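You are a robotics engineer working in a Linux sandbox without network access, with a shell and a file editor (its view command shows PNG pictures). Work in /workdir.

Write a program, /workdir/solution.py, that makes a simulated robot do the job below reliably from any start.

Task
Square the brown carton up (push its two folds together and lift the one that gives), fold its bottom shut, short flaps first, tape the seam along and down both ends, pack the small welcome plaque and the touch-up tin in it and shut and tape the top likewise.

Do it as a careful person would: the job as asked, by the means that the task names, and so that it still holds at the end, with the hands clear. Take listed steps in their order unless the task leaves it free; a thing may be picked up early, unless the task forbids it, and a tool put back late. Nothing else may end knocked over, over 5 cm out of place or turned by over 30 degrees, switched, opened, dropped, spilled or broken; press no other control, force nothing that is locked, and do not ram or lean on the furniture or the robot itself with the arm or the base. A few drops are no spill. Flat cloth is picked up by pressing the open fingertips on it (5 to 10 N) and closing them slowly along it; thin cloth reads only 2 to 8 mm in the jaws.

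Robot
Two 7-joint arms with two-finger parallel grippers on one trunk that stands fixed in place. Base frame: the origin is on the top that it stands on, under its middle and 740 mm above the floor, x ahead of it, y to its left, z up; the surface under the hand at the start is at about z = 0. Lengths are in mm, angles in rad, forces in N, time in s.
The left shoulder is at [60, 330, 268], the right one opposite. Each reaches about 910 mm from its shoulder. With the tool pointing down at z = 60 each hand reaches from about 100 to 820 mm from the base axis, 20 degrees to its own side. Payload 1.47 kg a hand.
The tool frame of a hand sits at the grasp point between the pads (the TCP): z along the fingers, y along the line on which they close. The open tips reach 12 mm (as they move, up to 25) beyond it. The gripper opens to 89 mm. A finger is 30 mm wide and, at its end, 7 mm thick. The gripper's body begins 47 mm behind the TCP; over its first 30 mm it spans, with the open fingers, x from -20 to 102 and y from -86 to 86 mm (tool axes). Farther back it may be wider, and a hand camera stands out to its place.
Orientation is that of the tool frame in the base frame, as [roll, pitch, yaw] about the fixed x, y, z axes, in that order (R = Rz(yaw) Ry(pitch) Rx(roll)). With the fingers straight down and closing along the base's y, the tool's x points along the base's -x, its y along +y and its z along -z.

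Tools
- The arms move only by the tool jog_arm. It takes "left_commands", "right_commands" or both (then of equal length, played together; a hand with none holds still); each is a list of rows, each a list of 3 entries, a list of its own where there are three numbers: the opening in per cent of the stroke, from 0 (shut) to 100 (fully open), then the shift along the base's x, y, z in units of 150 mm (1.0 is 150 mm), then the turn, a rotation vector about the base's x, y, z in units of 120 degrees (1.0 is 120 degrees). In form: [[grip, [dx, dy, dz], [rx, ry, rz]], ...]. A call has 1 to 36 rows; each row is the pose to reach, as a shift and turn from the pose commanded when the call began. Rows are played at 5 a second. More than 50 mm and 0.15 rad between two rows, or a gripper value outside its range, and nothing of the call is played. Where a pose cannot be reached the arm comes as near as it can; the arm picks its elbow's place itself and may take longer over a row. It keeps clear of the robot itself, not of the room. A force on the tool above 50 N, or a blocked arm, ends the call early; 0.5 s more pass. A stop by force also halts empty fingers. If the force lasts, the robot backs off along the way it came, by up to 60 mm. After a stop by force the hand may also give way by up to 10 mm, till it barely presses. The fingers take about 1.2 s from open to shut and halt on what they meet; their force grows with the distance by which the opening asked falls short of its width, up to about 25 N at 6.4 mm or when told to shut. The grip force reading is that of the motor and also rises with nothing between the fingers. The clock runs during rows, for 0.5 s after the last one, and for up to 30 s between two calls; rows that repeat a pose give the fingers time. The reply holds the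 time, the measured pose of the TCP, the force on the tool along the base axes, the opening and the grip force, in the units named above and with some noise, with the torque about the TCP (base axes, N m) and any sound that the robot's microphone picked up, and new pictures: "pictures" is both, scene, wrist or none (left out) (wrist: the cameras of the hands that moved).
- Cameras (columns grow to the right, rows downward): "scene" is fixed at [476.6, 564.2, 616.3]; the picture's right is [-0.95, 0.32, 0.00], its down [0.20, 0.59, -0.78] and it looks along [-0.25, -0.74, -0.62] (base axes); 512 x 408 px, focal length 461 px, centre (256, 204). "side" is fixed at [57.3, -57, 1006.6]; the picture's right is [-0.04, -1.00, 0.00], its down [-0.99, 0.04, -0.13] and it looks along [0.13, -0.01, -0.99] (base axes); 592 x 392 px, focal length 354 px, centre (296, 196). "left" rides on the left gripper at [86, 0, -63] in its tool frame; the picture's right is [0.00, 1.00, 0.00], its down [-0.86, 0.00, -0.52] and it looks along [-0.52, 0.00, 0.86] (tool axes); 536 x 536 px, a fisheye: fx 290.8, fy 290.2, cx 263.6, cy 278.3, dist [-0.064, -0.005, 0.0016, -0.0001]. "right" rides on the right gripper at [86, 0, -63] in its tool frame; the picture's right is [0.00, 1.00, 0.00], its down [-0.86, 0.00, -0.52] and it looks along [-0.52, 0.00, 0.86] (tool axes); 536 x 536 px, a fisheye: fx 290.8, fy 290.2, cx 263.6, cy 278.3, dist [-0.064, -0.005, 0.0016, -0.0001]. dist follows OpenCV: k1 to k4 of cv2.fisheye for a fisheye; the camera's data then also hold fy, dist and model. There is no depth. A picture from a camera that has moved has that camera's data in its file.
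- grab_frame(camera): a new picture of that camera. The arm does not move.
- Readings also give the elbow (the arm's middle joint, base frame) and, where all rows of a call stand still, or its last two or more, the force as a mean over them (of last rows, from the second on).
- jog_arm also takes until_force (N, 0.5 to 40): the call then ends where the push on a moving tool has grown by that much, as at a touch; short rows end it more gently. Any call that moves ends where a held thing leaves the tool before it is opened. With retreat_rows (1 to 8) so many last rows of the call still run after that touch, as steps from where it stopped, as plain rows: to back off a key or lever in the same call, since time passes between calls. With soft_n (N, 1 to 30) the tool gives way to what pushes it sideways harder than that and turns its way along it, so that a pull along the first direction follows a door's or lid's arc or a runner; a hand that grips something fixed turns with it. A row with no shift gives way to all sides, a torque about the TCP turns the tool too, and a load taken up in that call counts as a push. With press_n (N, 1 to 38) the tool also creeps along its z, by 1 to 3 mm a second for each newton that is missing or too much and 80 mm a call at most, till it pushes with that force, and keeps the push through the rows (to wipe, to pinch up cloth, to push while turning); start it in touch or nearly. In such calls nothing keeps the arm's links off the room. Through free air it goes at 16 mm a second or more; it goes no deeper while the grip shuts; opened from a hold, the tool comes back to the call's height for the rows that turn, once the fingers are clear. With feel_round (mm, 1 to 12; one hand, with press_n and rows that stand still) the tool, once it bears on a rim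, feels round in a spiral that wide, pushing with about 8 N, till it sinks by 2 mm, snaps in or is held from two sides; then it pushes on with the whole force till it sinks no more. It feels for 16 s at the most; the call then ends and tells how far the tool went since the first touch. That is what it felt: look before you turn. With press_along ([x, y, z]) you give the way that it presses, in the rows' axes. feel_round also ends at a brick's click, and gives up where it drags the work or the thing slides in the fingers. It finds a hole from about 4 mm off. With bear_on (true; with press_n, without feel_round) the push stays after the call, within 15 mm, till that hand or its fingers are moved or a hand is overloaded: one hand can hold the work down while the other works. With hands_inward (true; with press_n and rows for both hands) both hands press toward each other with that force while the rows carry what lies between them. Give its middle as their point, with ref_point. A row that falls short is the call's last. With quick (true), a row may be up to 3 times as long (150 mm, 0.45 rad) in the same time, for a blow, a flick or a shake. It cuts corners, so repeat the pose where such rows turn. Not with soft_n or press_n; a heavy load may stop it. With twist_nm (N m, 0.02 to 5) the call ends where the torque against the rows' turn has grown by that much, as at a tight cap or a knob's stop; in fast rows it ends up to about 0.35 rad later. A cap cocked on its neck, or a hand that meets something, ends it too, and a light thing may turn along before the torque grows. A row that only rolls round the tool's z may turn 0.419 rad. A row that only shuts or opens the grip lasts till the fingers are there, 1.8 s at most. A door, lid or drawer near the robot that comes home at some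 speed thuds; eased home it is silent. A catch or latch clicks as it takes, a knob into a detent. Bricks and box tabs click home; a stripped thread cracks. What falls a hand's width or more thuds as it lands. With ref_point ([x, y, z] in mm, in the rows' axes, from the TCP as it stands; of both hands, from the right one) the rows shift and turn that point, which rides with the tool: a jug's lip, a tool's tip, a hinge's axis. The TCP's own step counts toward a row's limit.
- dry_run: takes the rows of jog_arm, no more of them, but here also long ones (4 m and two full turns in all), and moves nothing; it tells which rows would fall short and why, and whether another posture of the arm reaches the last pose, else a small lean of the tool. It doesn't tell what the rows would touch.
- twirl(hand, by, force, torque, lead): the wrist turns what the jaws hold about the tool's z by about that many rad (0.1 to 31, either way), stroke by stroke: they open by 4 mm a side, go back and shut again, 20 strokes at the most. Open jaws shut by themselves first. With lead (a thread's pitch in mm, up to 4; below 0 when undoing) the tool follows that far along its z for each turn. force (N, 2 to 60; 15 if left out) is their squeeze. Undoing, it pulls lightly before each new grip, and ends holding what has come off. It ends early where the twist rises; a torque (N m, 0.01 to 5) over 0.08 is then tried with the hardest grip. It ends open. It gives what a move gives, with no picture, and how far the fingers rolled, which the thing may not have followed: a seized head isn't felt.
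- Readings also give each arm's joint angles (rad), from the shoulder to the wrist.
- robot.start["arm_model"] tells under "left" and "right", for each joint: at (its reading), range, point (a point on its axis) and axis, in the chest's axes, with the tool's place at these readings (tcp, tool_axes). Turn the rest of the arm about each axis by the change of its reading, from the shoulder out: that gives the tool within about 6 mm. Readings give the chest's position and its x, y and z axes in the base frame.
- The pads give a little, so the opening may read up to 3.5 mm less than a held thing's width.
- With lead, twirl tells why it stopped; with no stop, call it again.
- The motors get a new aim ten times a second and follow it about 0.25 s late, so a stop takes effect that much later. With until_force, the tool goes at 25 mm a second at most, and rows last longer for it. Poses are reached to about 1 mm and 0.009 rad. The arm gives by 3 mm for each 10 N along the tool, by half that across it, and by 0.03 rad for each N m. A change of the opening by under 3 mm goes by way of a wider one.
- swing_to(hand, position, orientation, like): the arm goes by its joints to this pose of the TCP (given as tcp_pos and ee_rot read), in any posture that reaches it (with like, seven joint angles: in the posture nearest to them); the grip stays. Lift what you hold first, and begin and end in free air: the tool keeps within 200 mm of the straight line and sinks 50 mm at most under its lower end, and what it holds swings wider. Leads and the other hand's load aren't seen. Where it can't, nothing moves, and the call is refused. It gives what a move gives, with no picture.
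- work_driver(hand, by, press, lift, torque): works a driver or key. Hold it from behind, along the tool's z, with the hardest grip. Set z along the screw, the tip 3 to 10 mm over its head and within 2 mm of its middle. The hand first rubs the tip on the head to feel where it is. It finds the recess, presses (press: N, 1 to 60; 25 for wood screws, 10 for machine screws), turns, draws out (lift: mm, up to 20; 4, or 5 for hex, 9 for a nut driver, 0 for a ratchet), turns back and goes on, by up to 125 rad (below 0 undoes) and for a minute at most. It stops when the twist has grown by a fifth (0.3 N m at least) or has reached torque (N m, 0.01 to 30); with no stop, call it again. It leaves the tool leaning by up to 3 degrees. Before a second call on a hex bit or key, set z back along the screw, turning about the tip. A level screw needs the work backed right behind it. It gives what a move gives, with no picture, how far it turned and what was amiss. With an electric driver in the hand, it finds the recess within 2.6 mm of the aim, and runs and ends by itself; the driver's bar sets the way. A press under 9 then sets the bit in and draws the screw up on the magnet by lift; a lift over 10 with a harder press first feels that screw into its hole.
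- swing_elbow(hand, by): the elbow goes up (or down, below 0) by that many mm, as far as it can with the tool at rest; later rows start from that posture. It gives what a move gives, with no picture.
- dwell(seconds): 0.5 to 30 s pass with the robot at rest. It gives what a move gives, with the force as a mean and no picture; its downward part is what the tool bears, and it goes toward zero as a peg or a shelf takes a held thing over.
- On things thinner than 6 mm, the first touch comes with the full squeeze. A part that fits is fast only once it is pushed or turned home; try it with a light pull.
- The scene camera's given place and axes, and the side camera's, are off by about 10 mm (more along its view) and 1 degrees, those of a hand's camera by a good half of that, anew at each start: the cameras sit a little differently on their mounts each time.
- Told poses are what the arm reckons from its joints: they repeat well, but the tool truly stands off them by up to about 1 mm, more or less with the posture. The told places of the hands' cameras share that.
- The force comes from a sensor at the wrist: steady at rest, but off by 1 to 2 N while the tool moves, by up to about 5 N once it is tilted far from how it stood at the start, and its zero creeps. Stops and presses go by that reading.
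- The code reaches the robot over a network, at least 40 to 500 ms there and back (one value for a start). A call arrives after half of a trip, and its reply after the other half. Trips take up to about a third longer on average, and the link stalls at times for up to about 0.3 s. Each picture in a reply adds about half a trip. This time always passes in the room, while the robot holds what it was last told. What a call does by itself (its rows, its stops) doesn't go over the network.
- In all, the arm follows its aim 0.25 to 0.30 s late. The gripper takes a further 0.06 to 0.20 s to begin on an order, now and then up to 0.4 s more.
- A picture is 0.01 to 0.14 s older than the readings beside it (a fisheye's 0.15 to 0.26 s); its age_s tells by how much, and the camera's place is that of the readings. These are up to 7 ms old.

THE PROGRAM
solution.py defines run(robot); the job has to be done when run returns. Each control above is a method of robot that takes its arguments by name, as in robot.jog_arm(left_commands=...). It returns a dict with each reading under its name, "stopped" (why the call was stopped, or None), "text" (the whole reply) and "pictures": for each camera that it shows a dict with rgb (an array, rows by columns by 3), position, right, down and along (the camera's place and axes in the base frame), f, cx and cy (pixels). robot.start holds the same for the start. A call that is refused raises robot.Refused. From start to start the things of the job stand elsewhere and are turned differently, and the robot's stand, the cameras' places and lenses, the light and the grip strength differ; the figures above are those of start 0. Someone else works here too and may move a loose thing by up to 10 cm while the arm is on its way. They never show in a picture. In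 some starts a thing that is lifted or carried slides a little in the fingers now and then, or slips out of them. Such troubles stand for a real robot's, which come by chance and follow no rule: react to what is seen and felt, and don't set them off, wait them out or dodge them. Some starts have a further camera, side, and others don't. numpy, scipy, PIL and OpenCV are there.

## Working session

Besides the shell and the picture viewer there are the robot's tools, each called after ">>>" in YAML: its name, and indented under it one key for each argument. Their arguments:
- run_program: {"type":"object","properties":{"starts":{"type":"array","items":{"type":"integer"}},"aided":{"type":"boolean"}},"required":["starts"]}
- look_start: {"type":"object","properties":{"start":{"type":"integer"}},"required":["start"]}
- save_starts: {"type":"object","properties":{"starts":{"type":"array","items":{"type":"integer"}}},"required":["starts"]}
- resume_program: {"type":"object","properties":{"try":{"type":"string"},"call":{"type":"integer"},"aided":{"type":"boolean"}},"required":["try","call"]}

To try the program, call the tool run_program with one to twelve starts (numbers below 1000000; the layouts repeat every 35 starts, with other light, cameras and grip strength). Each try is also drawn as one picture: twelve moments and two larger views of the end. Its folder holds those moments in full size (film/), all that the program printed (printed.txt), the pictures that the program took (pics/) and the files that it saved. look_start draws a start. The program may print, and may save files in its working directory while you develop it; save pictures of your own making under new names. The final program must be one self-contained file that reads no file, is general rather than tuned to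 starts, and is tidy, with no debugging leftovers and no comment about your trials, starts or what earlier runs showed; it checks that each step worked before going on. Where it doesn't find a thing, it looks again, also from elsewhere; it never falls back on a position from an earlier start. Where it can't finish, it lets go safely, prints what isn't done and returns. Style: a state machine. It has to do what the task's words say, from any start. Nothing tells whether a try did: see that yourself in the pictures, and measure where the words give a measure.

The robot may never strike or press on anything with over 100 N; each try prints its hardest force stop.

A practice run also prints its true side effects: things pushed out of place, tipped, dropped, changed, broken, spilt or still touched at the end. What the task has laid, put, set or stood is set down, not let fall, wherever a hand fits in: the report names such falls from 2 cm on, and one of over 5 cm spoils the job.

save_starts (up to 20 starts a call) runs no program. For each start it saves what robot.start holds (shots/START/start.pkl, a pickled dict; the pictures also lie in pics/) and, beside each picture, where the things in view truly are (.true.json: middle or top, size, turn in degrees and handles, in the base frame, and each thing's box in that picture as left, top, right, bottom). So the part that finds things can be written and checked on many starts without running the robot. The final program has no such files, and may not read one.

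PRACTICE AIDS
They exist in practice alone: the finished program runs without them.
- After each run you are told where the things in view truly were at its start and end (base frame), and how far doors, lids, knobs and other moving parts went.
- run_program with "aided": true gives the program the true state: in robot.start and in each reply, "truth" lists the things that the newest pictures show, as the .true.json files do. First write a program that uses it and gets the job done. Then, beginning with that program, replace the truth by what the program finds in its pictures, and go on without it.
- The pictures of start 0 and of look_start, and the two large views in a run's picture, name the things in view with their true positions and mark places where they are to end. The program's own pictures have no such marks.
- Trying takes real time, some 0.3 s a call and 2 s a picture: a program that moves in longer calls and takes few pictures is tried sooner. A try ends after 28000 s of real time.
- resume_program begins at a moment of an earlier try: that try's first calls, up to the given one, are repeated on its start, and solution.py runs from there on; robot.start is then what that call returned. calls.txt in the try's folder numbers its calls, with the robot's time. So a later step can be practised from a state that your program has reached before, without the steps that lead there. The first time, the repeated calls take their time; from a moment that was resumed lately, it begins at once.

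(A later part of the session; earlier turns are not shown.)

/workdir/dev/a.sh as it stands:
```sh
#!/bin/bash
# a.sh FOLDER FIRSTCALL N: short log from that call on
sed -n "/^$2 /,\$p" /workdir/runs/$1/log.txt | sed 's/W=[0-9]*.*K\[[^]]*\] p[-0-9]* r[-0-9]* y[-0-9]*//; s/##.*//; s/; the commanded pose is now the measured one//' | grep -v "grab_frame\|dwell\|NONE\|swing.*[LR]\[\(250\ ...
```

```bash
cd /workdir; sed -n 1,520p src/80_job.py
```

```text
# ---------------------------------------------------------------- the job

# The bench's frame where the robot faces the wall (side 1) and where it has the wall behind it (-1).
BENCH_FRAME = {1: Pose(), -1: Pose.flat(295, 0, 180)}
FEET = [Block((0, 270 * side, 0), (120, 390 * side, 200)) for side in SIDE.values()] + MAST


def off_bench(side):
    """The room beyond the bench's open edges, with a margin."""
    return [Block(*corners, BENCH_FRAME[side]) for corners in (((-1500, -1500, -900), (0, 1500, 1500)),
                                                               ((-1500, 335, -900), (1500, 1500, 1500)))]


def surroundings(side, width=690):
    """What the arms keep out of at this bench: its shelves and walls, the rack that stands `width`
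    to the side, and the leaflet's stand."""
    bench = BENCH_FRAME[side]
    fixed = [((455, -900, 375), (900, 10, 620)), ((465, -900, 920), (900, 150, 1200)),
             ((700, -900, 0), (900, 900, 1200)), ((-900, -900, 0), (170, -width, 1200)),
             ((-900, -1200, 0), (900, -830, 1200))]
    stand, end = (Block((0, -480, 0), (200, y, 305), bench @ Pose(x * X, turn(Y, 29.5)))
                  for x, y in ((348, 75), (440, 165)))
    return {("room", side): [Block(*corners, bench) for corners in fixed] + [stand], ("doubtful", side): [end]}


def viewpoints(hand):
    """Poses from which a hand looks over the table, the most telling first."""
    side, back, ahead = SIDE[hand], axes((sind(10), 0, -cosd(10)), X), axes(-Z, -X)
    return [Pose((260, 150 * side, 400), from_end(hand, 22)), Pose((250, 230 * side, 340), back),
            Pose((330, 200 * side, 330), ahead), Pose((250, 460 * side, 330), back),
            Pose((200, 110 * side, 380), back), Pose((330, 400 * side, 330), ahead)]


# For each side that the robot may face: where things are out of the way and easy to take.
PARKING = {1: {PLAQUE: [(560, 255), (460, 305), (600, 305)], TIN: [(395, 212), (400, 300)],
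               GUN: [(60, -565, 8)]},
           -1: {PLAQUE: [(-255, -280), (-285, -280)], TIN: [(-165, -200)], GUN: [(320, 195, 135)]}}
TURNS = {PLAQUE: (0, 180), TIN: range(0, 360, 45)}
GRASPS = {PLAQUE: [from_above(4, yaw, offset, lean) for offset in (0, 35, -35, 60, -60) for lean in (0, 20, -20)
                   for yaw in TURNS[PLAQUE]],
          TIN: [from_above(22, yaw, 0, lean) for lean in (0, 20, -20) for yaw in TURNS[TIN]],
          GUN: [from_above(12, yaw, 40, lean) for lean in (0, -20, 15) for yaw in (0, 180)]}
GRASPS.update({name: [from_above(78, yaw + 180 * (name == ON_HANDLE), 0, lean)
                      for yaw, lean in ((0, 20), (180, -20), (0, 5), (0, 40), (180, -40))] for name in STANCES})
GRASPS[ON_HUB] = [from_above(6, yaw, 15, lean).shifted(REEL * (-1, 1, 0))
                  for yaw, lean in ((0, -48), (0, -25), (180, 25), (0, 0), (180, 0))]
BENCH_PLACE, TAPING_PLACE = Pose.flat(BENCH, 0), Pose.flat(205, -35, -2)
# The angles of the flaps (left, right, far, near) at each stage.
OPEN, SHORT_HALF, SHORT_IN = (0, 0, 0, 0), (42, 42, 0, 0), (84, 84, 0, 0)
AJAR, SHUT = (86, 86, 42, 42), (90, 90, 90, 90)


def alike(name, *poses):
    """The poses in which a thing lies just as it does in one of these."""
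    return [pose @ Pose.flat(0, 0, yaw) for pose in poses for yaw in TURNS.get(name, [0])]


def tipped(angle):
    """Tips a standing gun toward its plate."""
    return Pose().turned(turn(X, angle), -25 * Y)


def distance(name, pose, blocks):
    """How far a thing in this pose stays from the blocks."""
    return min([(block.distance(pose.at(HULL[name][:, :3])) - HULL[name][:, 3]).min() for block in blocks] + [np.inf])


class Job:
    """The state machine. Each state looks, acts, checks and gives the next state."""

    ATTEMPTS = 8

    def __init__(self, robot):
        self.rig = Rig(robot)
        self.lying = {}         # where the loose things were last seen
        self.held = {}          # for each hand, what it holds and how
        self.occupied = np.zeros(FLOOR_GRID.shape[:2], bool)        # the plaque's share of the carton's floor
        self.side = self.box = self.doubted = self.gun_home = self.taper = None
        self.retry = None       # the state that follows trouble
        self.waiting = None     # the state that waits for a fallen gun
        self.end = "bottom"
        self.to_do = ["square the carton up", "fold the bottom shut", "tape the bottom", "pack the plaque",
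                      "pack the tin", "fold the top shut", "tape the top"]
        self.entered = []

    def run(self):
        state = self.survey
        while state:
            if self.attempts(state) >= self.ATTEMPTS:
                return self.give_up()
            log("STATE", state.__name__)  # DEV
            self.entered.append((state, self.end))
            self.retry = state
            try:
                state = state()
            except (Trouble, self.rig.robot.Refused) as trouble:
                print(f"{state.__name__} ({self.end}): {trouble}")
                log("TROUBLE", trouble)  # DEV
                self.back_off()
                state = self.retry
                if self.side and GUN not in self.lying and state != self.right_gun:
                    self.waiting, state = state, self.right_gun
        print("The carton is packed and taped.")

    def attempts(self, state):
        return self.entered.count((state, self.end))

    def done(self, task):
        self.to_do = [other for other in self.to_do if other != task]

    def back_off(self):
        """Takes both hands off the work."""
        rig = self.rig
        for hand in (RIGHT, LEFT):
            if hand in self.held and not holds(rig, hand, self.held[hand][0]):
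                self.forget(self.held.pop(hand)[0])
                rig.load[hand] = NO_LOAD
            if hand not in self.held and 1.5 < rig.width(hand) < 10:
                rig.set_grip(hand, 20)
            if self.taping(hand):
                self.taper.back_off()
            if rig.aim[hand].p[2] < 260:
                rig.shift(hand, 15 * Z - 25 * rig.aim[hand].R[:, 2], step=10)
                rig.shift(hand, min(130, 290 - rig.aim[hand].p[2]) * Z, until_force=15)

    def taping(self, hand):
        return hand in self.held and self.held[hand][1] is GUN_GRASP and self.taper

    def give_up(self):
        for hand, (name, _) in list(self.held.items()):
            try:
                self.put(hand, self.gun_home if name == GUN else self.lying[name])
            except (Trouble, self.rig.robot.Refused) as trouble:
                print(f"The {name} could not be put down: {trouble}")
        print("Not done: " + ", ".join(self.to_do or ["put the tape gun back"]))

    # ------------------------------------------------------------ looking

    def looks(self, least=1):
        """Ever more views, from one viewpoint after another."""
        views = []
        for poses in zip(*map(viewpoints, HANDS)):
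            try:
                views = views + self.rig.look_from({hand: pose for hand, pose in zip(HANDS, poses) if hand not in self.held})
            except NoWay:
                continue
            if len(views) >= least:
                yield views

    def spot(self, name, views):
        """Looks for a loose thing in these views and notes where it lies."""
        similar = (CARTON, ("room", self.side)) if name in STANCES else (PLAQUE, GUN)
        taken = [block for other in similar if other != name for block in self.rig.blocks.get(other, [])]
        figure = (name in self.lying and recognise(name, self.lying[name], views)) or find(name, views, taken)
        seen(self.rig, name, figure, views)  # DEV
        if figure:
            self.note(name, figure.pose)
        return figure

    def note(self, name, pose):
        self.lying[name] = pose
        self.rig.blocks[name] = [Block(*corners, pose) for corners in OUTLINE[name]]

    def forget(self, *names):
        for name in names:
            self.lying.pop(name, None)
            self.rig.blocks.pop(name, None)

    def locate(self, name):
        need(any(self.spot(name, views) for views in self.looks()), f"the {name} is not to be seen")
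        return self.lying[name]

    def where(self, name):
        return self.lying.get(name) or self.locate(name)

    def still_there(self, name, *hands):
        figure = recognise(name, self.lying[name], self.rig.look(*hands))
        return figure and self.lying[name].gap(figure.pose)[0] < 8

    def locate_carton(self, figure_of, shapes):
        """Fits the opened carton in each of these shapes, the likeliest first: where it is expected,
        then farther from there. Gives the shape that it has, and the views."""
        for views in self.looks():
            for offsets in ([(0, 0)], [(x, y) for x in (-70, 0, 70) for y in (-70, 0, 70)]):
                figures = [figure_of(self.box.shifted((x, y, 0)), shape) for shape in shapes for x, y in offsets]
                for figure in figures:
                    fit([figure], views, (30, 18, 10, 6, 4))
                figure = max(figures, key=lambda one: one.match + 0.02 * (one is figures[0]))
                seen(self.rig, "box", figure, views)  # DEV
                if shows(figure, 40):
                    self.box = figure.pose.shifted(self.box.p[2] * Z)
                    self.rig.blocks[CARTON] = [Block(*bounds(figure.build(*figure.values[3:])), figure.pose)]
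                    return figure.values[3:], views
        raise Trouble("the carton does not look as it should")

    def locate_box(self, *shapes):
        shape, views = self.locate_carton(box_figure, shapes)
        return shape[1:], views

    def box_to(self, place, *shapes, slack=25):
        """Finds the standing carton and, if it is too far from the place, slides it there. Gives its flaps."""
        goal = place.shifted(self.box.p[2] * Z)
        for _ in range(3):
            flaps, _ = self.locate_box(*shapes)
            if np.dot(self.box.gap(goal), (1, 120)) < slack:
                return flaps
            slide_carton(self.rig, self.box, goal, LID + 8 + 80 * cosd(flaps.min()))
            self.box = goal
        raise Trouble("the carton does not follow the hands")

    # ------------------------------------------------------------ handling loose things

    def handler(self, name):
        """The hand on whose side of the bench a thing belongs."""
        return LEFT if (self.side > 0) == (name in (PLAQUE, TIN)) else RIGHT

    def hands(self, name):
        return self.handler(name), OTHER[self.handler(name)]

    def take(self, hand, name, grasps):
        """Picks a thing up with the first of these grasps that can be reached."""
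        rig = self.rig
        if not grasps:
            raise NoWay(f"the {hand} hand has no grasp for the {name}")
        rig.set_grip(hand, opening(name, 25))
        for _ in range(3):
            pose = self.where(name)
            self.make_way(hand, pose)
            grasp = grasps[rig.travel(hand, *[descent(pose @ one) for one in grasps], ignore=[name])]
            if not self.spot(name, rig.look(hand)):
                self.locate(name)
            elif pose.gap(self.lying[name])[0] < 12:
                break
        else:
            raise Trouble(f"the {name} is not where it was seen")
        pose = min(alike(name, self.lying[name]), key=lambda one: one.gap(pose)[1])
        grip_thing(rig, hand, name, pose @ grasp)
        self.held[hand] = name, grasp
        if name == GUN:
            self.gun_home = self.gun_home or pose
            self.taper = Taper(rig) if grasp is GUN_GRASP else None
        lift_thing(rig, hand, name, grasp)

    def make_way(self, hand, pose):
        """The other hand withdraws if this one is, or has to work, on its side or close to it."""
        other = OTHER[hand]
        if any(SIDE[hand] * one.p[1] < -60 or one.gap(self.rig.aim[other])[0] < 220 for one in (pose, self.rig.aim[hand])):
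            self.rig.assume(other, WITHDRAWN)

    def put(self, hand, *places):
        name, grasp = self.held[hand]
        self.make_way(hand, places[0])
        self.note(name, put_down(self.rig, hand, name, self.taper.grasp if self.taping(hand) else grasp, alike(name, *places)))
        del self.held[hand]

    def to_take(self, hand, name, pose, grasps):
        """Those of the grasps with which the hand can take the thing in this pose."""
        return (grasp for grasp in grasps if self.rig.reaches(hand, descent(pose @ grasp), [name], NO_LOAD))

    def to_put(self, hand, name, places, grasps):
        """Those of the grasps with which the hand can put the thing at one of these places."""
        return (grasp for grasp in grasps
                if any(self.rig.reaches(hand, visit(place @ grasp), [name], grasp.inverse().balls(HULL[name]))
                       for place in alike(name, *places)))

    def carry(self, name, places):
        """Takes a thing, unless a hand has it, and puts it at one of these places; tells whether there was a way."""
        for hand in self.hands(name) if places else ():
            with contextlib.suppress(NoWay):
                if not self.held:
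                    grasps = self.to_put(hand, name, places, self.to_take(hand, name, self.where(name), GRASPS[name]))
                    self.take(hand, name, list(itertools.islice(grasps, 8)))
                if hand in self.held:
                    self.put(hand, *places)
                    return True
        return False

    def on_bench(self, point):
        return all(void.distance(point) > 0 for void in self.rig.voids)

    def obstacles(self, name):
        return FEET + [block for other, some in self.rig.blocks.items() if other != name for block in some]

    def clear_places(self, name, change=Pose()):
        """Where the thing, changed like this, has room on the bench; roomy places near its last one come first."""
        last, middle = self.lying[name], Pose(TOP[name] * (-1, -1, 0))
        places = [Pose.flat(x, y, last.yaw + yaw) @ middle for x in (210, 280, 350) for y in range(-560, 561, 80)
                  for yaw in range(0, 360, 45) if self.on_bench((x, y, 0))]
        room = {place: distance(name, place @ change, self.obstacles(name)) for place in places}
        places.sort(key=lambda place: np.dot(place.gap(last), (1, 100)) - 4 * min(room[place], 90))
        return [place @ change for place in places if room[place] > 35]

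    def stopovers(self, name, places):
        """Some clear places from which a hand can bring the thing to one of these."""
        useful = {hand: list(self.to_put(hand, name, places, GRASPS[name][:8])) for hand in self.hands(name)}
        return list(itertools.islice((
            stop for stop in self.parking(name) + self.clear_places(name)
            if (self.held or stop.gap(self.lying[name])[0] > 60) and any(any(self.to_take(hand, name, stop, grasps)) for hand, grasps in useful.items())), 16))

    def drag(self, name):
        """Drags a thing that cannot be taken to where it can."""
        pose, blocks = self.where(name), self.obstacles(name)

        def free(way):
            track = pose.at(TOP[name]) * (1, 1, 0) + np.linspace(0, way, 9)
            gaps = np.min([block.distance(track) for block in blocks], 0)
            return self.on_bench(track[-1]) and gaps.min() >= min(gaps[0], 70)

        ways = sorted(filter(free, (turn(Z, yaw) @ X * length for yaw in range(0, 360, 30) for length in (80, 160, 240))),
                      key=lambda way: 0.3 * norm(way) - min(distance(name, pose.shifted(way), blocks), 70))
        need(ways and not self.held, f"the {name} cannot be moved")
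        way = next((way for way in ways for hand in HANDS
                    if any(self.to_take(hand, name, pose.shifted(way), GRASPS[name][:8]))), ways[0])
        for hand in self.hands(name):
            with contextlib.suppress(NoWay):
                self.make_way(hand, pose)
                drag_thing(self.rig, hand, name, pose, way)
                self.forget(name)
                raise Trouble(f"the {name} had to be dragged free")

    def bring(self, name, *places):
        """Gets a thing to one of these places: in one go, by way of another place, or after dragging it free."""
        for _ in range(4):
            if self.carry(name, places):
                return
            if not self.held and distance(name, self.where(name), self.rig.blocks.get(("doubtful", self.side), [])) < 120:
                del self.rig.blocks["doubtful", self.side]
            elif not self.carry(name, self.stopovers(name, places)):
                self.drag(name)
        raise NoWay(f"the {name} cannot be brought to its place")

    def parking(self, name):
        return [Pose.flat(*place) for place in PARKING[self.side].get(name, [])]

    def park(self, name):
        others = [block for other in (PLAQUE, TIN) if other != name for block in self.rig.blocks.get(other, [])]
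        places = self.parking(name)
        self.bring(name, *[place for place in places if distance(name, place, others) > 15] or places)

    def fetch(self, hand, name, grasps):
        """Gets a thing into the hand with one of these grasps, by way of its parking place if need be."""
        if hand in self.held and self.held[hand][1] in grasps:
            return
        if not self.held:
            with contextlib.suppress(NoWay):
                return self.take(hand, name, grasps)
        self.park(name)
        self.take(hand, name, grasps)

    def within(self, name):
        """Looks into the open carton; gives the places of its floor that the thing covers, or None."""
        cover = floor_cover(self.rig, self.handler(name), self.box) & ~self.occupied
        log("COVER", name, cover.sum() * CELL ** 2, FLOOR_GRID[cover].mean(0))  # DEV
        return cover if cover.sum() * CELL ** 2 > 0.4 * FOOTPRINT[name] else None

    def pack(self, name, x):
        """Sets a thing into the carton, unless it has already slipped in."""
        self.locate_box(OPEN)
        if name in self.lying or self.within(name) is None:
            hand = self.handler(name)
            self.fetch(hand, name, GRASPS[name][:len(TURNS[name])])
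            if not set_inside(self.rig, hand, name, self.box, self.held[hand][1], x):
                self.park(name)
                raise Trouble(f"the {name} does not get down to the carton's floor")
            del self.held[hand], self.lying[name]
            need(self.within(name) is not None, f"the {name} is not seen in the carton")
        self.done(f"pack the {name}")

    # ------------------------------------------------------------ the states

    def survey(self):
        """Finds the things, and from them how the hands' cameras truly sit."""
        rig = self.rig
        rig.blocks = {**surroundings(1), **surroundings(-1), "unseen": [Block((-900, -900, 0), (900, 900, 60))]}
        rig.set_grips(100, 100)
        for views in self.looks(6):
            for pose in search(Figure(BROWN, flat_parts), views, LOOKS[CARTON][2], [], 1):
                fit([Figure(BROWN, flat_parts, pose)], views, mounts=rig.mounts.values())
            figures = {name: self.spot(name, views) for name in THINGS}
            if all(figures.values()):
                fit(figures.values(), views, mounts=rig.mounts.values())
                self.side = facing(figures[CARTON].pose)
                gun_reach = np.abs(figures[GUN].pose.at(HULL[GUN][:, :3])[:, 1]) + HULL[GUN][:, 3]
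                rig.voids = off_bench(self.side)
                rig.blocks = surroundings(self.side, max(690, gun_reach[1] + 115, gun_reach.max() + 60))
                for name, figure in figures.items():
                    self.note(name, figure.pose)
                    seen(rig, name, figure, views)  # DEV
                return self.clear_bench
        raise Trouble("not to be seen: " + ", ".join(name for name in THINGS if name not in self.lying))

    def clear_bench(self):
        """Moves the loose things out of the room that the carton and the hands need."""
        flat = self.lying[CARTON]
        needed = [Block((-160, -330, 0), (160, 165, 50), pose) for pose in (flat, squaring_place(flat))]
        needed.append(Block((110, -450, 0), (345, 450, 50)))
        for name, blocks in ((PLAQUE, needed), (TIN, needed), (GUN, [Block((235, -400, 0), (345, 0, 50))])):
            if distance(name, self.where(name), blocks) < 0:
                self.park(name)
        return self.centre_carton

    def centre_carton(self):
        """Drags the flat carton to its place, aiming past it by as much as it has fallen short."""
        aim = None
        for _ in range(4):
            flat = self.locate(CARTON)
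            goal = squaring_place(flat)
            way, angle = flat.gap(goal)
            if way < 8 and angle < 0.055:
                return self.square_carton
            aim = aim @ flat.inverse() @ goal if aim and way < 20 and angle < 0.2 else goal
            drag_flat(self.rig, flat, aim, self.check_flat)
            self.note(CARTON, goal)
        raise Trouble("the flat carton does not follow the hands")

    def check_flat(self):
        """Makes sure from close by that the flat carton still lies there; if it did after all, not again."""
        flat = self.lying[CARTON]
        if not self.doubted or self.doubted.gap(flat)[0] > 4:
            self.doubted = flat
            need(self.still_there(CARTON, *HANDS), "the carton has been moved")

    def square_carton(self):
        flat, self.retry = self.lying[CARTON], self.centre_carton
        square_up(self.rig, flat, (1.5, 0, -1.5)[self.attempts(self.square_carton) % 3], self.check_flat)
        self.box = Pose.flat(*flat.p[:2], wrap(flat.yaw, 180), 89)
        self.rig.blocks[CARTON] = [Block((-137, -160, -89), (137, 160, 89), self.box)]
        return self.stand_bottom_up

    def stand_bottom_up(self):
        (angle,), _ = self.locate_carton(lambda tube, shape: Figure(BROWN, tube_parts, tube, shape, [10]), [[90]])
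        need(abs(angle - 90) < 35, "the carton has not stayed open")
        stand_carton(self.rig, self.box, self.side)
        self.done("square the carton up")
        self.expect_box(BENCH_PLACE.shifted(ON_FLAPS * Z))
        return self.fold_short

    def expect_box(self, box):
        self.box, self.rig.blocks[CARTON] = box, carton_block(box)

    def fold_short(self):
        self.box_to(BENCH_PLACE, OPEN, SHORT_HALF, SHORT_IN)
        fold_short_flaps(self.rig, self.box, 150 if self.end == "bottom" else 138)
        return self.fold_long

    def fold_long(self):
        flaps = self.box_to(BENCH_PLACE, SHORT_IN, (0, 84, 0, 0), (84, 0, 0, 0), AJAR, slack=35)
        if flaps[:2].min() < 30:
            return self.fold_short
        if flaps[2:].min() < 25:
            fold_long_flaps(self.rig, self.box, flaps[2])
        return self.tack

    def tack(self):
        if self.held:
            self.park(GUN)
        if self.box_to(TAPING_PLACE, AJAR, SHUT, slack=15)[2:].min() < 15:
            return self.fold_long
        self.done(f"fold the {self.end} shut")
        self.fetch(RIGHT, GUN, [GUN_GRASP])
        self.taper.tack(self.box)
        return self.tape

    def tape(self):
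        self.retry = self.tape_again
        _, views = self.locate_box(SHUT, AJAR)
        log("tack share", tape_share(self.box, views, range(-60, -25, 8), [LID]))  # DEV
        if tape_share(self.box, views, range(-60, -25, 8), [LID]) < 0.4:
            return self.tack
        self.fetch(RIGHT, GUN, [GUN_GRASP])
        self.taper.strip(self.box)
        return self.return_gun

    def tape_again(self):
        if self.held:
            self.park(GUN)
        self.box_to(TAPING_PLACE, SHUT, AJAR, slack=15)
        return self.tape

    def right_gun(self):
        """Gets a fallen gun onto its plate again: from its hub it is stood up, and from standing it is laid down."""
        names = [name for name, _ in self.held.values()] or (
            name for views in self.looks(6) for name in (GUN, *STANCES) if self.spot(name, views))
        name = next(iter(names), None)
        need(name, "the tape gun is not to be seen")
        self.forget(*STANCES.keys() - {name})
        if name == GUN:
            return self.waiting
        if name == ON_HUB:
            places = self.clear_places(name, STANCES[ON_NOSE] @ STANCES[ON_HUB].inverse())
        else:
            places = [place @ tipped(-45) for place in self.clear_places(name, tipped(90).shifted(70 * Y))]
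        self.bring(name, *places[:40])
        return self.right_gun

    def return_gun(self):
        if self.end == "bottom" and self.side > 0:
            self.park(GUN)
        else:
            self.bring(GUN, self.gun_home)
            self.gun_home = None
        return self.inspect_tape

    def inspect_tape(self):
        _, views = self.locate_box(SHUT)
        shares = [tape_share(self.box, views, range(-115, 116, 10), [LID])]
        shares += [tape_share(self.box, views, [y], LID - np.arange(10, 41, 6)) for y in (124, -124)]
        log("tape shares", shares)  # DEV
        if shares[0] < 0.85 or min(shares) < 0.6:
            return self.tape_again
        self.done(f"tape the {self.end}")
        return self.turn_upright if self.end == "bottom" else None

    def turn_upright(self):
        self.box_to(BENCH_PLACE, SHUT, slack=15)
        flip_carton(self.rig, self.box)
        self.expect_box(BENCH_PLACE.shifted(LID * Z))
        self.end = "top"
        return self.pack_plaque
```

```bash
cd /workdir; sed -n 520,545p src/80_job.py; cat src/30_rig.py src/58_things.py
```

```text
    def pack_plaque(self):
        self.pack(PLAQUE, 0)
        return self.make_room

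    def make_room(self):
        cover = self.within(PLAQUE)
        if cover is None:
            return self.pack_plaque
        x = FLOOR_GRID[cover][:, 0].mean()
        if abs(x) < 42:
            push_plaque_aside(self.rig, self.handler(PLAQUE), self.box @ Pose.flat(0, 0, 180 * (x > 5)))
            return self.make_room
        self.occupied = ndimage.binary_dilation(cover, iterations=3)
        return self.pack_tin

    def pack_tin(self):
        self.pack(TIN, -5 * np.sign(FLOOR_GRID[self.occupied][:, 0].mean()))
        return self.fold_short


def run(robot):
    Job(robot).run()
# ---------------------------------------------------------------- moving the robot

class Rig:
    """The robot's controls in terms of poses, with what has to be kept clear of."""

    def __init__(self, robot):
        self.robot, self.reply = robot, robot.start
        self.aim = {hand: self.pose(hand) for hand in HANDS}
        self.grip = {hand: min(100.0, self.width(hand) / 0.888) for hand in HANDS}
        self.load = {hand: NO_LOAD for hand in HANDS}
        self.mounts = {hand: np.zeros(6) for hand in HANDS}
        self.blocks, self.voids = {}, []
        self.sounds = []
        self.random = np.random.default_rng(1)

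    def note(self, reply):
        self.reply = reply
        for told in reply["text"].splitlines():
            if told.startswith("heard:"):
                self.sounds += [sound.strip() for sound in told[6:].split(",")]

    def pose(self, hand):
        R = Rotation.from_euler("xyz", self.reply[hand + "_ee_rot"]).as_matrix()
        return Pose(self.reply[hand + "_tcp_pos"], R)

    def joints(self, hand):
        return vec(*self.reply[hand + "_joint angles"])

    def width(self, hand):
        return self.reply[hand + "_gripper_width"]

    def force(self, hand):
        return vec(*self.reply.get(hand + "_mean force", self.reply[hand + "_force"]))

    def picture(self, camera):
        balls = [POSTS]
        for hand in HANDS:
            centres, radii, _ = arm_balls(hand, self.joints(hand), self.tool_balls(hand))
            balls.append(np.delete(np.column_stack([centres[0], radii]), [len(BALLS) - 2, len(BALLS) - 1], 0))
        return View(self.robot.grab_frame(camera=camera)["pictures"][camera], self.mounts[camera], np.vstack(balls))

    def look(self, *hands):
        self.rest()
        return [self.picture(hand) for hand in hands]

    def look_from(self, poses):
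        self.travel_both({hand: [pose] for hand, pose in poses.items()})
        return self.look(*poses)

    def tool_balls(self, hand):
        jaws = JAW_BALLS * vec(1, 0.3 + 0.007 * self.grip[hand], 1, 1)
        return np.vstack([jaws, self.load[hand]])

    def space(self, hand, ignore=(), alone=False):
        other = OTHER[hand]
        centres, radii, _ = arm_balls(other, self.joints(other), self.tool_balls(other))
        blocks = [block for name, some in self.blocks.items() if name not in ignore for block in some]
        return Space(hand, self.tool_balls(hand), None if alone else (centres, radii), blocks)

    def merely_let_go(self):
        """Whether the last call ended only because an empty hand left what it was touching."""
        return any(f"({hand} hand): the held thing left" in self.reply["text"] and not len(self.load[hand])
                   for hand in HANDS)

    def jog(self, paths, **options):
        """One call with a row for each pose; tells whether the hands got to the last."""
        starts = dict(self.aim)
        rows = {hand + "_commands": [[float(self.grip[hand]), ((pose.p - starts[hand].p) / 150).tolist(),
                                      (rotvec(pose.R @ starts[hand].R.T) / np.radians(120)).tolist()]
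                                     for pose in path] for hand, path in paths.items()}
        self.note(self.robot.jog_arm(**rows, **options))
        self.aim.update({hand: path[-1] for hand, path in paths.items()})
        astray = [hand for hand in HANDS if self.reply["stopped"]
                  or np.any(np.array(self.aim[hand].gap(self.pose(hand))) > (16, 0.12))]
        for hand in astray:
            self.aim[hand] = now = self.pose(hand)
            if hand in paths and "on the row's line" in self.reply["text"]:
                way = [pose for a, b in zip([starts[hand]] + paths[hand], paths[hand])
                       for pose in line(a, b, 0.3, 0.003)]
                self.aim[hand] = min(way, key=lambda pose: np.dot(pose.gap(now), (1, 20)))
        return not astray

    def play(self, paths, grips=None, **options):
        """Plays equally long lists of poses, one a hand; tells whether they ran to their end."""
        self.grip.update(grips or {})
        while all(paths.values()):
            lead = max(len(line(self.aim[hand], path[0], 45, 0.145)) for hand, path in paths.items())
            paths = {hand: [self.aim[hand].toward(path[0], k / lead) for k in range(1, lead)] + path
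                     for hand, path in paths.items()}
            played = 36
            if not self.jog({hand: path[:played] for hand, path in paths.items()}, **options):
                if not self.merely_let_go():
                    return False
                row = re.search(r"in row (\d+)", self.reply["text"])
                played = int(row[1]) - 1 if row else min(36, *map(len, paths.values())) - 1
            paths = {hand: path[played:] for hand, path in paths.items()}
        return True

    def move(self, hand, *poses, step=35.0, grip=None, **options):
        """One hand goes straight from pose to pose."""
        path = [self.aim[hand]]
        for pose in poses:
            path += line(path[-1], pose, step)
        return self.play({hand: path[1:]}, None if grip is None else {hand: grip}, **options)

    def move_both(self, poses, step=35.0, grips=None, **options):
        count = max(len(line(self.aim[hand], pose, step)) for hand, pose in poses.items())
        return self.play({hand: [self.aim[hand].toward(pose, k / count) for k in range(1, count + 1)]
                          for hand, pose in poses.items()}, grips, **options)

    def shift(self, hand, by, **options):
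        return self.move(hand, self.aim[hand].shifted(by), **options)

    def set_grip(self, hand, opening):
        self.play({hand: [self.aim[hand]]}, {hand: opening})

    def set_grips(self, left, right):
        if (left, right) != (self.grip[LEFT], self.grip[RIGHT]):
            self.move_both(self.aim, grips={LEFT: left, RIGHT: right})

    def bear(self, hand, along, force, zero, farthest=14):
        """Edges on until the hand pushes with this force; tells whether it does."""
        gone = 0
        for _ in range(10):
            lack = force + (self.force(hand) - zero) @ along
            if abs(lack) < 0.15 * force:
                return True
            step = np.clip(lack / 3, -5, 5)
            gone += step
            if gone > farthest:
                break
            self.shift(hand, step * along, step=2.5)
        return False

    def rest(self, seconds=0.5):
        self.note(self.robot.dwell(seconds=seconds))

    def swing(self, hand, q):
        """Goes straight in the joints to posture q; tells whether the arm took that posture.
        With the tool upturned or over the elbow, swing_to would choose another one: rows go there."""
        start = self.joints(hand)  # DEV
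        pose, elbow = tool_pose(hand, q), link_frames(hand, q)[0][0, 3]
        if pose.R[2, 2] < 0.275 and pose.p[2] < elbow[2] - 20:
            with contextlib.suppress(self.robot.Refused):
                self.note(self.robot.swing_to(hand=hand, position=pose.p.tolist(), like=q.tolist(),
                                              orientation=Rotation.from_matrix(pose.R).as_euler("xyz").tolist()))
                self.aim[hand] = pose
                if self.reply["stopped"]:
                    self.aim = {either: self.pose(either) for either in HANDS}
                    need(self.merely_let_go(), f"the {hand} arm was stopped on its way")
        if self.aim[hand] is not pose:
            log("ROWS", hand, start, q)  # DEV
            rest = [tool_pose(hand, posture) for posture in np.linspace(self.joints(hand), q, 7)[1:]]
            need(self.move(hand, *rest) or not self.reply["stopped"], f"the {hand} arm was stopped on its way")
        log("DEVIATES", hand, start, q, self.joints(hand)) if np.abs(self.joints(hand) - q).max() > 0.15 else 0  # DEV
        return np.abs(self.joints(hand) - q).max() < 0.3

    def assume(self, hand, q):
        """Goes by a free way to posture q, keeping a load over the bench if it can; tells whether the arm got there."""
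        plan = functools.partial(self.space(hand).way, self.joints(hand), q, self.random)
        way = (len(self.load[hand]) and plan(self.voids)) or plan()
        return bool(way) and all(self.swing(hand, stop) for stop in way)

    def reaches(self, hand, course, ignore, load):
        """Whether the hand could follow the course with this load if the other arm made way."""
        space = self.space(hand, ignore, alone=True)
        space.extra = np.vstack([JAW_BALLS * (1, 0.8, 1, 1), load])
        return bool(space.postures(course, self.joints(hand), 50))

    def travel(self, hand, *courses, ignore=(), alone=False, beside=None):
        """Goes by a free way to the first pose of one of the courses, in a posture that suits
        its later poses. Earlier courses are preferred. Gives the number of the one taken."""
        along, space, now = self.space(hand, ignore, alone), self.space(hand), self.joints(hand)
        if len(courses[0]) == 1 and np.all(np.array(self.aim[hand].gap(courses[0][0])) < (12, 0.05)):
            return 0
        for seeds in (40 + 60 // len(courses), 240):
            choices = []
            for number, course in enumerate(courses):
                found = [(merit - 0.04 * number, number, q) for merit, q in along.postures(course, now, seeds, beside)]
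                choices += [choice for choice in found if space.clearance(choice[2])[0] > -5][:3]
                if choices and max(choice[0] for choice in choices) > 3.4 - 0.06 * number:
                    break
            for _, number, q in sorted(choices, key=lambda choice: -choice[0])[:6]:
                if self.assume(hand, q):
                    return number
        raise NoWay(f"the {hand} arm finds no way to {courses[0][0].p.round()}")

    def travel_both(self, courses, ignore=()):
        """Each hand goes to the first pose of its course. One that is on the other's side goes first;
        one that finds no way lets the other go."""
        def go(hand):
            self.travel(hand, courses[hand], ignore=ignore, alone=True, beside=courses.get(OTHER[hand]))

        first, *second = sorted(courses, key=lambda hand: SIDE[hand] * self.aim[hand].p[1] > -60)
        try:
            go(first)
        except NoWay:
            second.append(first)
        for hand in second:
            go(hand)


# ---------------------------------------------------------------- picking and placing
# A loose thing's frame: origin on the table under its middle (the gun: its handle), x along it.

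WIDTH = {PLAQUE: 52, TIN: 51, GUN: 23, ON_HUB: 23, ON_NOSE: 51, ON_HANDLE: 51, ON_ROLLER: 51}
OUTLINE = {PLAQUE: [((-100, -26, 0), (100, 26, 19))], TIN: [((-26, -26, 0), (26, 26, 46))],
           GUN: [((-65, -13, 0), (75, 13, 46)), ((73, -29, 0), (185, 83, 60)), ((185, -48, 0), (250, 30, 58))],
           CARTON: [((-137, -290, 0), (137, 120, 14))]}
HULL = {PLAQUE: np.array([(x, 0, 10, 28) for x in (-80, -40, 40, 80)], float),
        TIN: np.array([(0, 0, 23, 33)], float),
        GUN: np.array([(-45, 0, 29, 18), (-10, 0, 29, 18), (55, 0, 29, 18), (195, -15, 29, 32), (232, -28, 29, 30)]
                      + [(129 + 31 * cosd(a), 27 + 31 * sind(a), 29, 34) for a in range(0, 360, 60)])}
OUTLINE.update({name: [bounds([stance.at(cuboid(*corners))]) for corners in OUTLINE[GUN]]
                for name, stance in STANCES.items()})
HULL.update({name: stance.balls(HULL[GUN]) for name, stance in STANCES.items()})
# The top of each thing, over its centre of mass.
TOP = {PLAQUE: 19 * Z, TIN: 46 * Z, GUN: REEL + 24 * Z, **{name: 2 * stance.at(REEL) for name, stance in STANCES.items()}}
HOVER = 100 * Z


def from_above(height, yaw=0, offset=0, lean=0):
    """A grasp with the fingertips at this height."""
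    R = turn(Z, yaw) @ turn(Y, lean) @ axes(-Z, X)
    return placed(R, (0, 0, 22), (offset, 0, height + 15 * abs(sind(lean))))


def descent(target):
    """The way to a grasp: from above or, if the fingers do not close level, straight on."""
    return [target.shifted(HOVER) if abs(target.R[2, 1]) < 0.2 else target @ Pose(-HOVER), target]


def visit(target):
    """The way down with a thing and off again without it."""
    return [target.shifted(HOVER), *descent(target)[::-1]]


def opening(name, spare):
    return (WIDTH[name] + spare) / 0.888


def holds(rig, hand, name):
    return abs(rig.width(hand) - WIDTH[name]) < 6


def grip_thing(rig, hand, name, target):
    """From above the thing, goes down and grips it."""
    start, _ = descent(target)
    down = rig.move(hand, start, start.toward(target, 0.35)) and rig.move(hand, target, until_force=9)
    if down:
        rig.set_grip(hand, 0)
        if holds(rig, hand, name):
            return
        rig.set_grip(hand, 100)
    rig.shift(hand, start.p - target.p, step=15)
    raise Trouble(f"the fingers do not get round the {name}")


def lift_thing(rig, hand, name, grasp):
    rig.blocks.pop(name, None)
    rig.load[hand] = grasp.inverse().balls(HULL[name])
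    rig.shift(hand, HOVER, step=15)
    need(holds(rig, hand, name), f"the {name} has slipped out of the hand")


def lower(rig, hand, target, start):
    """Lowers the held thing until it is borne; gives how far above the target that was.
    One that hangs askew in the fingers touches early, and is pressed level."""
    rig.move(hand, target.shifted(start * Z), step=20)
    for force in (4, 9):
        rig.move(hand, target.shifted(-4 * Z), step=4, until_force=force)
        early = rig.pose(hand).p[2] - target.p[2]
        if early < 7:
            break
    return early


def let_go(rig, hand, name, spare=20):
    rig.set_grip(hand, opening(name, spare))
    rig.load[hand] = NO_LOAD


def put_down(rig, hand, name, grasp, goals):
    """Sets the held thing on the table at the first goal that can be reached; gives that goal."""
    goal = goals[rig.travel(hand, *[visit(goal @ grasp) for goal in goals])]
    need(holds(rig, hand, name), f"the {name} has slipped out of the hand")
    lower(rig, hand, goal @ grasp, 70)
    need(holds(rig, hand, name), f"the {name} has slipped out of the hand")
    let_go(rig, hand, name)
    rig.move(hand, descent(rig.aim[hand])[0], step=20)
    return goal


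def drag_thing(rig, hand, name, pose, by):
    """Slides a thing under the shut fingertips."""
    top = pose.at(TOP[name])
    courses = [[on_tips(from_above(0, yaw, 0, lean).R, top + way) for way in (HOVER, 0, by, by + HOVER)]
               for lean in (0, 25) for yaw in range(0, 360, 45)]
    rig.set_grip(hand, 0)
    touch = courses[rig.travel(hand, *courses, ignore=[name])][1]
    zero = rig.force(hand)
    rig.move(hand, touch.shifted(-8 * Z), until_force=4)
    if rig.bear(hand, -Z, 12, zero):
        rig.shift(hand, by, step=5, until_force=20)
    rig.shift(hand, HOVER, step=20)
```

```bash
cd /workdir; cat src/64_tape.py; dev/a.sh 077_start10 210 40
```

```text
# ---------------------------------------------------------------- taping

GUN_GRASP = Pose((36, 0, 31), axes((sind(48), 0, -cosd(48)), (1, 0, 1)))
LEG = 52                        # how far the tape goes down each end


class Taper:
    """Runs the gun in the right hand over a carton that the left hand holds.

    A spot is (y, z, facing, pitch, push): where the roller touches, which way the card faces there
    (0: the left end, 90: up, 180: the right end), how steeply the gun stands and how hard it
    presses. A push below zero is a gap of so many mm."""

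    WAITING = (-130, LID, 90, 60, -95)

    def __init__(self, rig):
        """Begins when the fingers have shut on the gun, while it still lies on the table."""
        self.rig, self.grasp = rig, GUN_GRASP
        self.felt = np.zeros(3)         # where the faces are felt, against where they were thought
        self.box = self.spot = self.zero = None
        self.hub = HeldFigure(RED, hub_parts, GUN_GRASP)
        self.bias = GUN_GRASP @ self.sighted_grasp().inverse()

    def sighted_grasp(self):
        view, = self.rig.look(RIGHT)
        view.balls, self.hub.tool = view.balls[:0], self.rig.pose(RIGHT)
        for values in self.hub.values + np.outer((0, 50), np.append(GUN_GRASP.R[0, ::2], 0)):
            self.hub.values = values
            fit([self.hub], [view], (24, 14, 8, 5, 3, 3, 2))
            seen(self.rig, "hub", self.hub, [view])  # DEV
            if shows(self.hub):
                return self.hub.pose.inverse() @ self.hub.tool
        raise Trouble("the gun is not seen in the hand")

    def has_slid(self):
        """Looks whether the gun has slid in the fingers, and allows for it."""
        grasp = self.bias @ self.sighted_grasp()
        log("SLID", (self.grasp @ grasp.inverse()).at(ROLLER) - ROLLER, grasp.gap(GUN_GRASP))  # DEV
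        if norm((self.grasp @ grasp.inverse()).at(ROLLER) - ROLLER) < 3:
            return False
        self.grasp, self.rig.load[RIGHT] = grasp, grasp.inverse().balls(HULL[GUN])
        need(np.all(np.array(grasp.gap(GUN_GRASP)) < (15, 0.25)), "the gun has slid far in the fingers")
        return True

    def approach(self, spots):
        """Brings the roller to the first of these spots."""
        for _ in range(3):
            self.rig.travel(RIGHT, [self.pose(spot) for spot in spots], ignore=[CARTON])
            if not self.has_slid():
                return

    def leave(self, spots):
        self.spot = None
        self.rig.move(RIGHT, *map(self.pose, spots), step=15)
        self.rig.shift(LEFT, 90 * Z, step=10)

    def back_off(self):
        """Takes the gun off the carton and back over its middle, however it now sits in the fingers."""
        if self.spot:
            self.rig.shift(RIGHT, 15 * Z + 25 * self.box.R @ self.normal(self.spot), step=10)
        with contextlib.suppress(Trouble):
            self.has_slid()
        if self.spot:
            y, _, facing, pitch, _ = self.spot
            self.leave([(y + 35 * cosd(facing), LID, 90, np.clip(pitch, 56, 80), -25), self.WAITING])

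    @staticmethod
    def normal(spot):
        return Y * cosd(spot[2]) + Z * sind(spot[2])

    def pose(self, spot):
        """What the hand must aim at, given how wrist and pads yield under the push."""
        (y, z, _, pitch, push), normal = spot, self.normal(spot)
        centre = vec(0, y, z) + self.felt + (ROLLER_RADIUS + max(0, -push)) * normal
        tool = placed(axes(X, Y * cosd(pitch) - Z * sind(pitch)), ROLLER, centre) @ self.grasp
        force = max(0, push) * normal
        sag = Rotation.from_rotvec(-0.05 * np.cross(centre - tool.p, force) / 1000).as_matrix()
        return self.box @ Pose(tool.p - 0.2 * force, sag @ tool.R)

    def settle(self):
        """Corrects the place of the face until the roller presses as it should."""
        normal, push = self.normal(self.spot), self.spot[4]
        outward = self.box.R @ normal
        lever = norm(np.cross(self.pose(self.spot).R @ self.grasp.inverse().at(ROLLER), outward))
        give = 0.25 + 0.05 * lever ** 2 / 1000
        for _ in range(9):
            need(holds(self.rig, RIGHT, GUN), "the gun has slipped out of the hand")
            excess = (self.rig.force(RIGHT) - self.zero) @ outward - push
            if -0.17 < excess / push < 0.33:
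                return
            self.felt += np.clip(excess * give, -5, 5) * normal
            need(abs(self.felt @ normal) < 20, "the roller does not meet the carton")
            self.rig.move(RIGHT, self.pose(self.spot), step=2)
        raise Trouble("the carton gives way under the roller")

    def set_down(self, spot):
        self.spot = spot
        self.has_slid()
        self.zero = self.rig.force(RIGHT)
        self.felt += 4 * self.normal(spot)
        self.rig.move(RIGHT, self.pose(spot), step=4)
        self.settle()

    def roll(self, *spots):
        way = []
        for start, end in zip((self.spot,) + spots, spots):
            count = int(norm(np.subtract(end, start) * (1, 1, 0.4, 2, 1.5)) / 6) + 2
            way += list(np.linspace(start, end, count)[1:])
        need(self.rig.play({RIGHT: [self.pose(spot) for spot in way]}), "the gun was stopped")
        self.spot = spots[-1]

    def hold(self, pose, force, spots):
        """The left hand presses on the carton, and the gun comes to the first of the spots."""
        if self.rig.aim[RIGHT].p[1] > 0:
            self.rig.travel(RIGHT, [self.pose(self.WAITING)])
        self.rig.travel(LEFT, [pose.shifted(90 * Z), pose], ignore=[CARTON])
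        zero = self.rig.force(LEFT)
        self.rig.move(LEFT, pose.shifted(-2 * Z), until_force=force + 5)
        need(self.rig.bear(LEFT, -Z, force, zero) and abs(self.rig.pose(LEFT).p[2] - pose.p[2]) < 5,
             "the flaps do not lie level under the hand")
        self.approach(spots)

    def tack(self, box):
        """Holds both long flaps down and joins them with a short length of tape."""
        rig, self.box = self.rig, box
        first, last = (-15, LID, 90, 52, 9), (-70, LID, 90, 52, 9)
        approach, retreat = [first[:4] + (-85,), first[:4] + (-14,)], [last[:4] + (-20,), self.WAITING]
        rig.set_grip(LEFT, 100)
        self.hold(self.box @ placed(turn(Z, -14) @ from_end(LEFT, 40, -1), (-15, 0, 12), (0, 88, LID)), 18,
                  approach + retreat)
        rig.move(RIGHT, self.pose(approach[1]), step=20)
        rig.sounds.clear()
        self.set_down(first)
        self.roll(last)
        self.settle()
        self.leave(retreat)
        need("rip" in rig.sounds, "no tape came off the gun")

    def strip(self, box):
        """One length of tape up the left end, along the seam and down the right end."""
        rig, self.box, foot = self.rig, box, LID - LEG
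        approach = [(-40, LID, 90, 64, -50), (60, LID, 90, 75, -30), (150, LID, 90, 80, -20),
                    (124, 25, 0, 99, -22), (124, foot, 0, 99, -14)]
        stretches = [
            [(124, 47, 0, 99, 6.5), (124, 47, 42, 97, 6), (119, LID, 42, 96, 6), (119, LID, 90, 93, 6),
             (104, LID, 90, 89, 8)],
            [(50, LID, 90, 76, 10)],
            [(-30, LID, 90, 62, 10)],
            [(-100, LID, 90, 52, 9)],
            [(-117, LID, 90, 50, 7), (-121, LID, 100, 49, -4), (-124, 50, 150, 45, -5), (-124, 42, 180, 42, -5),
             (-124, 42, 180, 42, 6.5)],
            [(-124, 15, 180, 42, 6.5)]]
        retreat = [(-124, foot, 180, 54, -25), (-124, foot, 180, 56, -60), (-124, LID + 30, 180, 70, -75)]
        rig.blocks[CARTON] = carton_block(self.box, 60)
        rig.set_grip(LEFT, 0)
        self.hold(self.box @ placed(turn(Z, 44) @ from_end(LEFT, 47), (15, 0, 24.2), (-66, 35, LID)), 28,
                  approach + [spots[-1] for spots in stretches] + retreat)
        rig.move(RIGHT, *map(self.pose, approach[1:]), step=15)
        self.set_down((124, foot, 0, 99, 6.5))
        self.roll((124, 15, 0, 99, 6.5))
        self.settle()
        rig.sounds.clear()
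        for spots in stretches:
            self.roll(*spots)
            self.settle()
        whole = "rip" in rig.sounds and "snap" not in rig.sounds
        self.roll((-124, foot, 180, 42, 6.5), (-124, foot, 180, 54, 4))       # tipped, the blade cuts
        self.leave(retreat)
        need(whole, "the tape parted early")


210 jog_a 391.1 L[136,5,216] F[0.1,3.4,2.5] w0   
211 jog_a 392.1 L[136,3,216] F[-1.2,7.0,11.0] w0   
212 jog_a 393.1 L[136,3,216] F[-1.2,10.4,18.9] w0   
213 jog_a 394.1 L[136,3,216] F[0.4,12.8,24.9] w0   
214 swing 396.3 L[135,3,216] F[0.4,12.1,24.3] w0 R[211,-173,456] F[-0.2,-0.2,-4.0] w22   
DROP 214 [ 210. -173.  456.]
215 jog_a 397.5 L[135,3,215] F[-0.5,11.6,24.4] w0 R[211,-173,457] F[-0.2,0.2,-3.2] w40   
217 jog_a 400.3 L[135,3,215] F[-0.6,11.4,24.0] w0 R[211,-174,457] F[-0.1,-1.6,1.5] w36   
218 swing 401.4 L[135,3,215] F[-2.4,11.0,23.6] w0 R[208,-139,455] F[2.4,-4.5,26.7] w41   
SEE hub [ 2. -4. -1.] match 0.00/88 1 
SEE hub [36. 33. -1.] match 0.00/65 1 
TROUBLE the gun is not seen in the hand
221 jog_a 404.1 L[124,18,234] F[-0.2,2.4,-0.6] w0 R[207,-139,454] F[0.3,-4.3,26.7] w41   
222 jog_a 407.0 L[124,18,290] F[-0.5,2.7,-0.5] w0 R[207,-139,454] F[0.3,-4.2,26.6] w41   
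STATE right_gun
223 swing 410.5 L[183,130,422] F[0.0,-1.8,1.1] w0 R[207,-139,454] F[0.2,-4.0,26.5] w41   
244 swing 485.5 L[199,110,380] F[-0.3,0.5,-0.1] w0   
245 swing 487.6 R[199,-110,381] F[-0.1,0.3,0.4] w22   
250 swing 518.5 R[330,-401,330] F[-0.2,0.2,0.6] w22   
TROUBLE the tape gun is not to be seen
STATE right_gun
TROUBLE the tape gun is not to be seen
STATE right_gun
284 swing 685.1 L[259,150,400] F[-0.9,1.2,0.4] w0   
305 swing 757.1 R[200,-109,380] F[-0.1,0.0,0.3] w22   
310 swing 789.3 R[329,-400,330] F[-0.3,0.1,0.1] w22   
TROUBLE the tape gun is not to be seen
STATE right_gun
315 swing 820.0 R[259,-150,400] F[0.4,0.0,-1.0] w22   
334 swing 890.8 L[199,109,380] F[-0.8,1.2,0.6] w0   
TROUBLE the tape gun is not to be seen
STATE right_gun
350 swing 970.0 R[250,-231,340] F[-0.1,0.4,0.0] w22   
355 swing 980.0 R[330,-201,330] F[-0.4,0.2,-0.3] w22   
360 swing 1006.5 R[250,-461,330] F[0.1,0.2,0.2] w22   
369 swing 1065.8 L[330,401,330] F[-0.2,0.2,0.9] w0   
370 swing 1069.2 R[330,-401,331] F[0.2,0.0,0.4] w22   
TROUBLE the tape gun is not to be seen
STATE right_gun
374 swing 1101.8 L[259,150,401] F[-0.5,0.6,0.8] w0   
```

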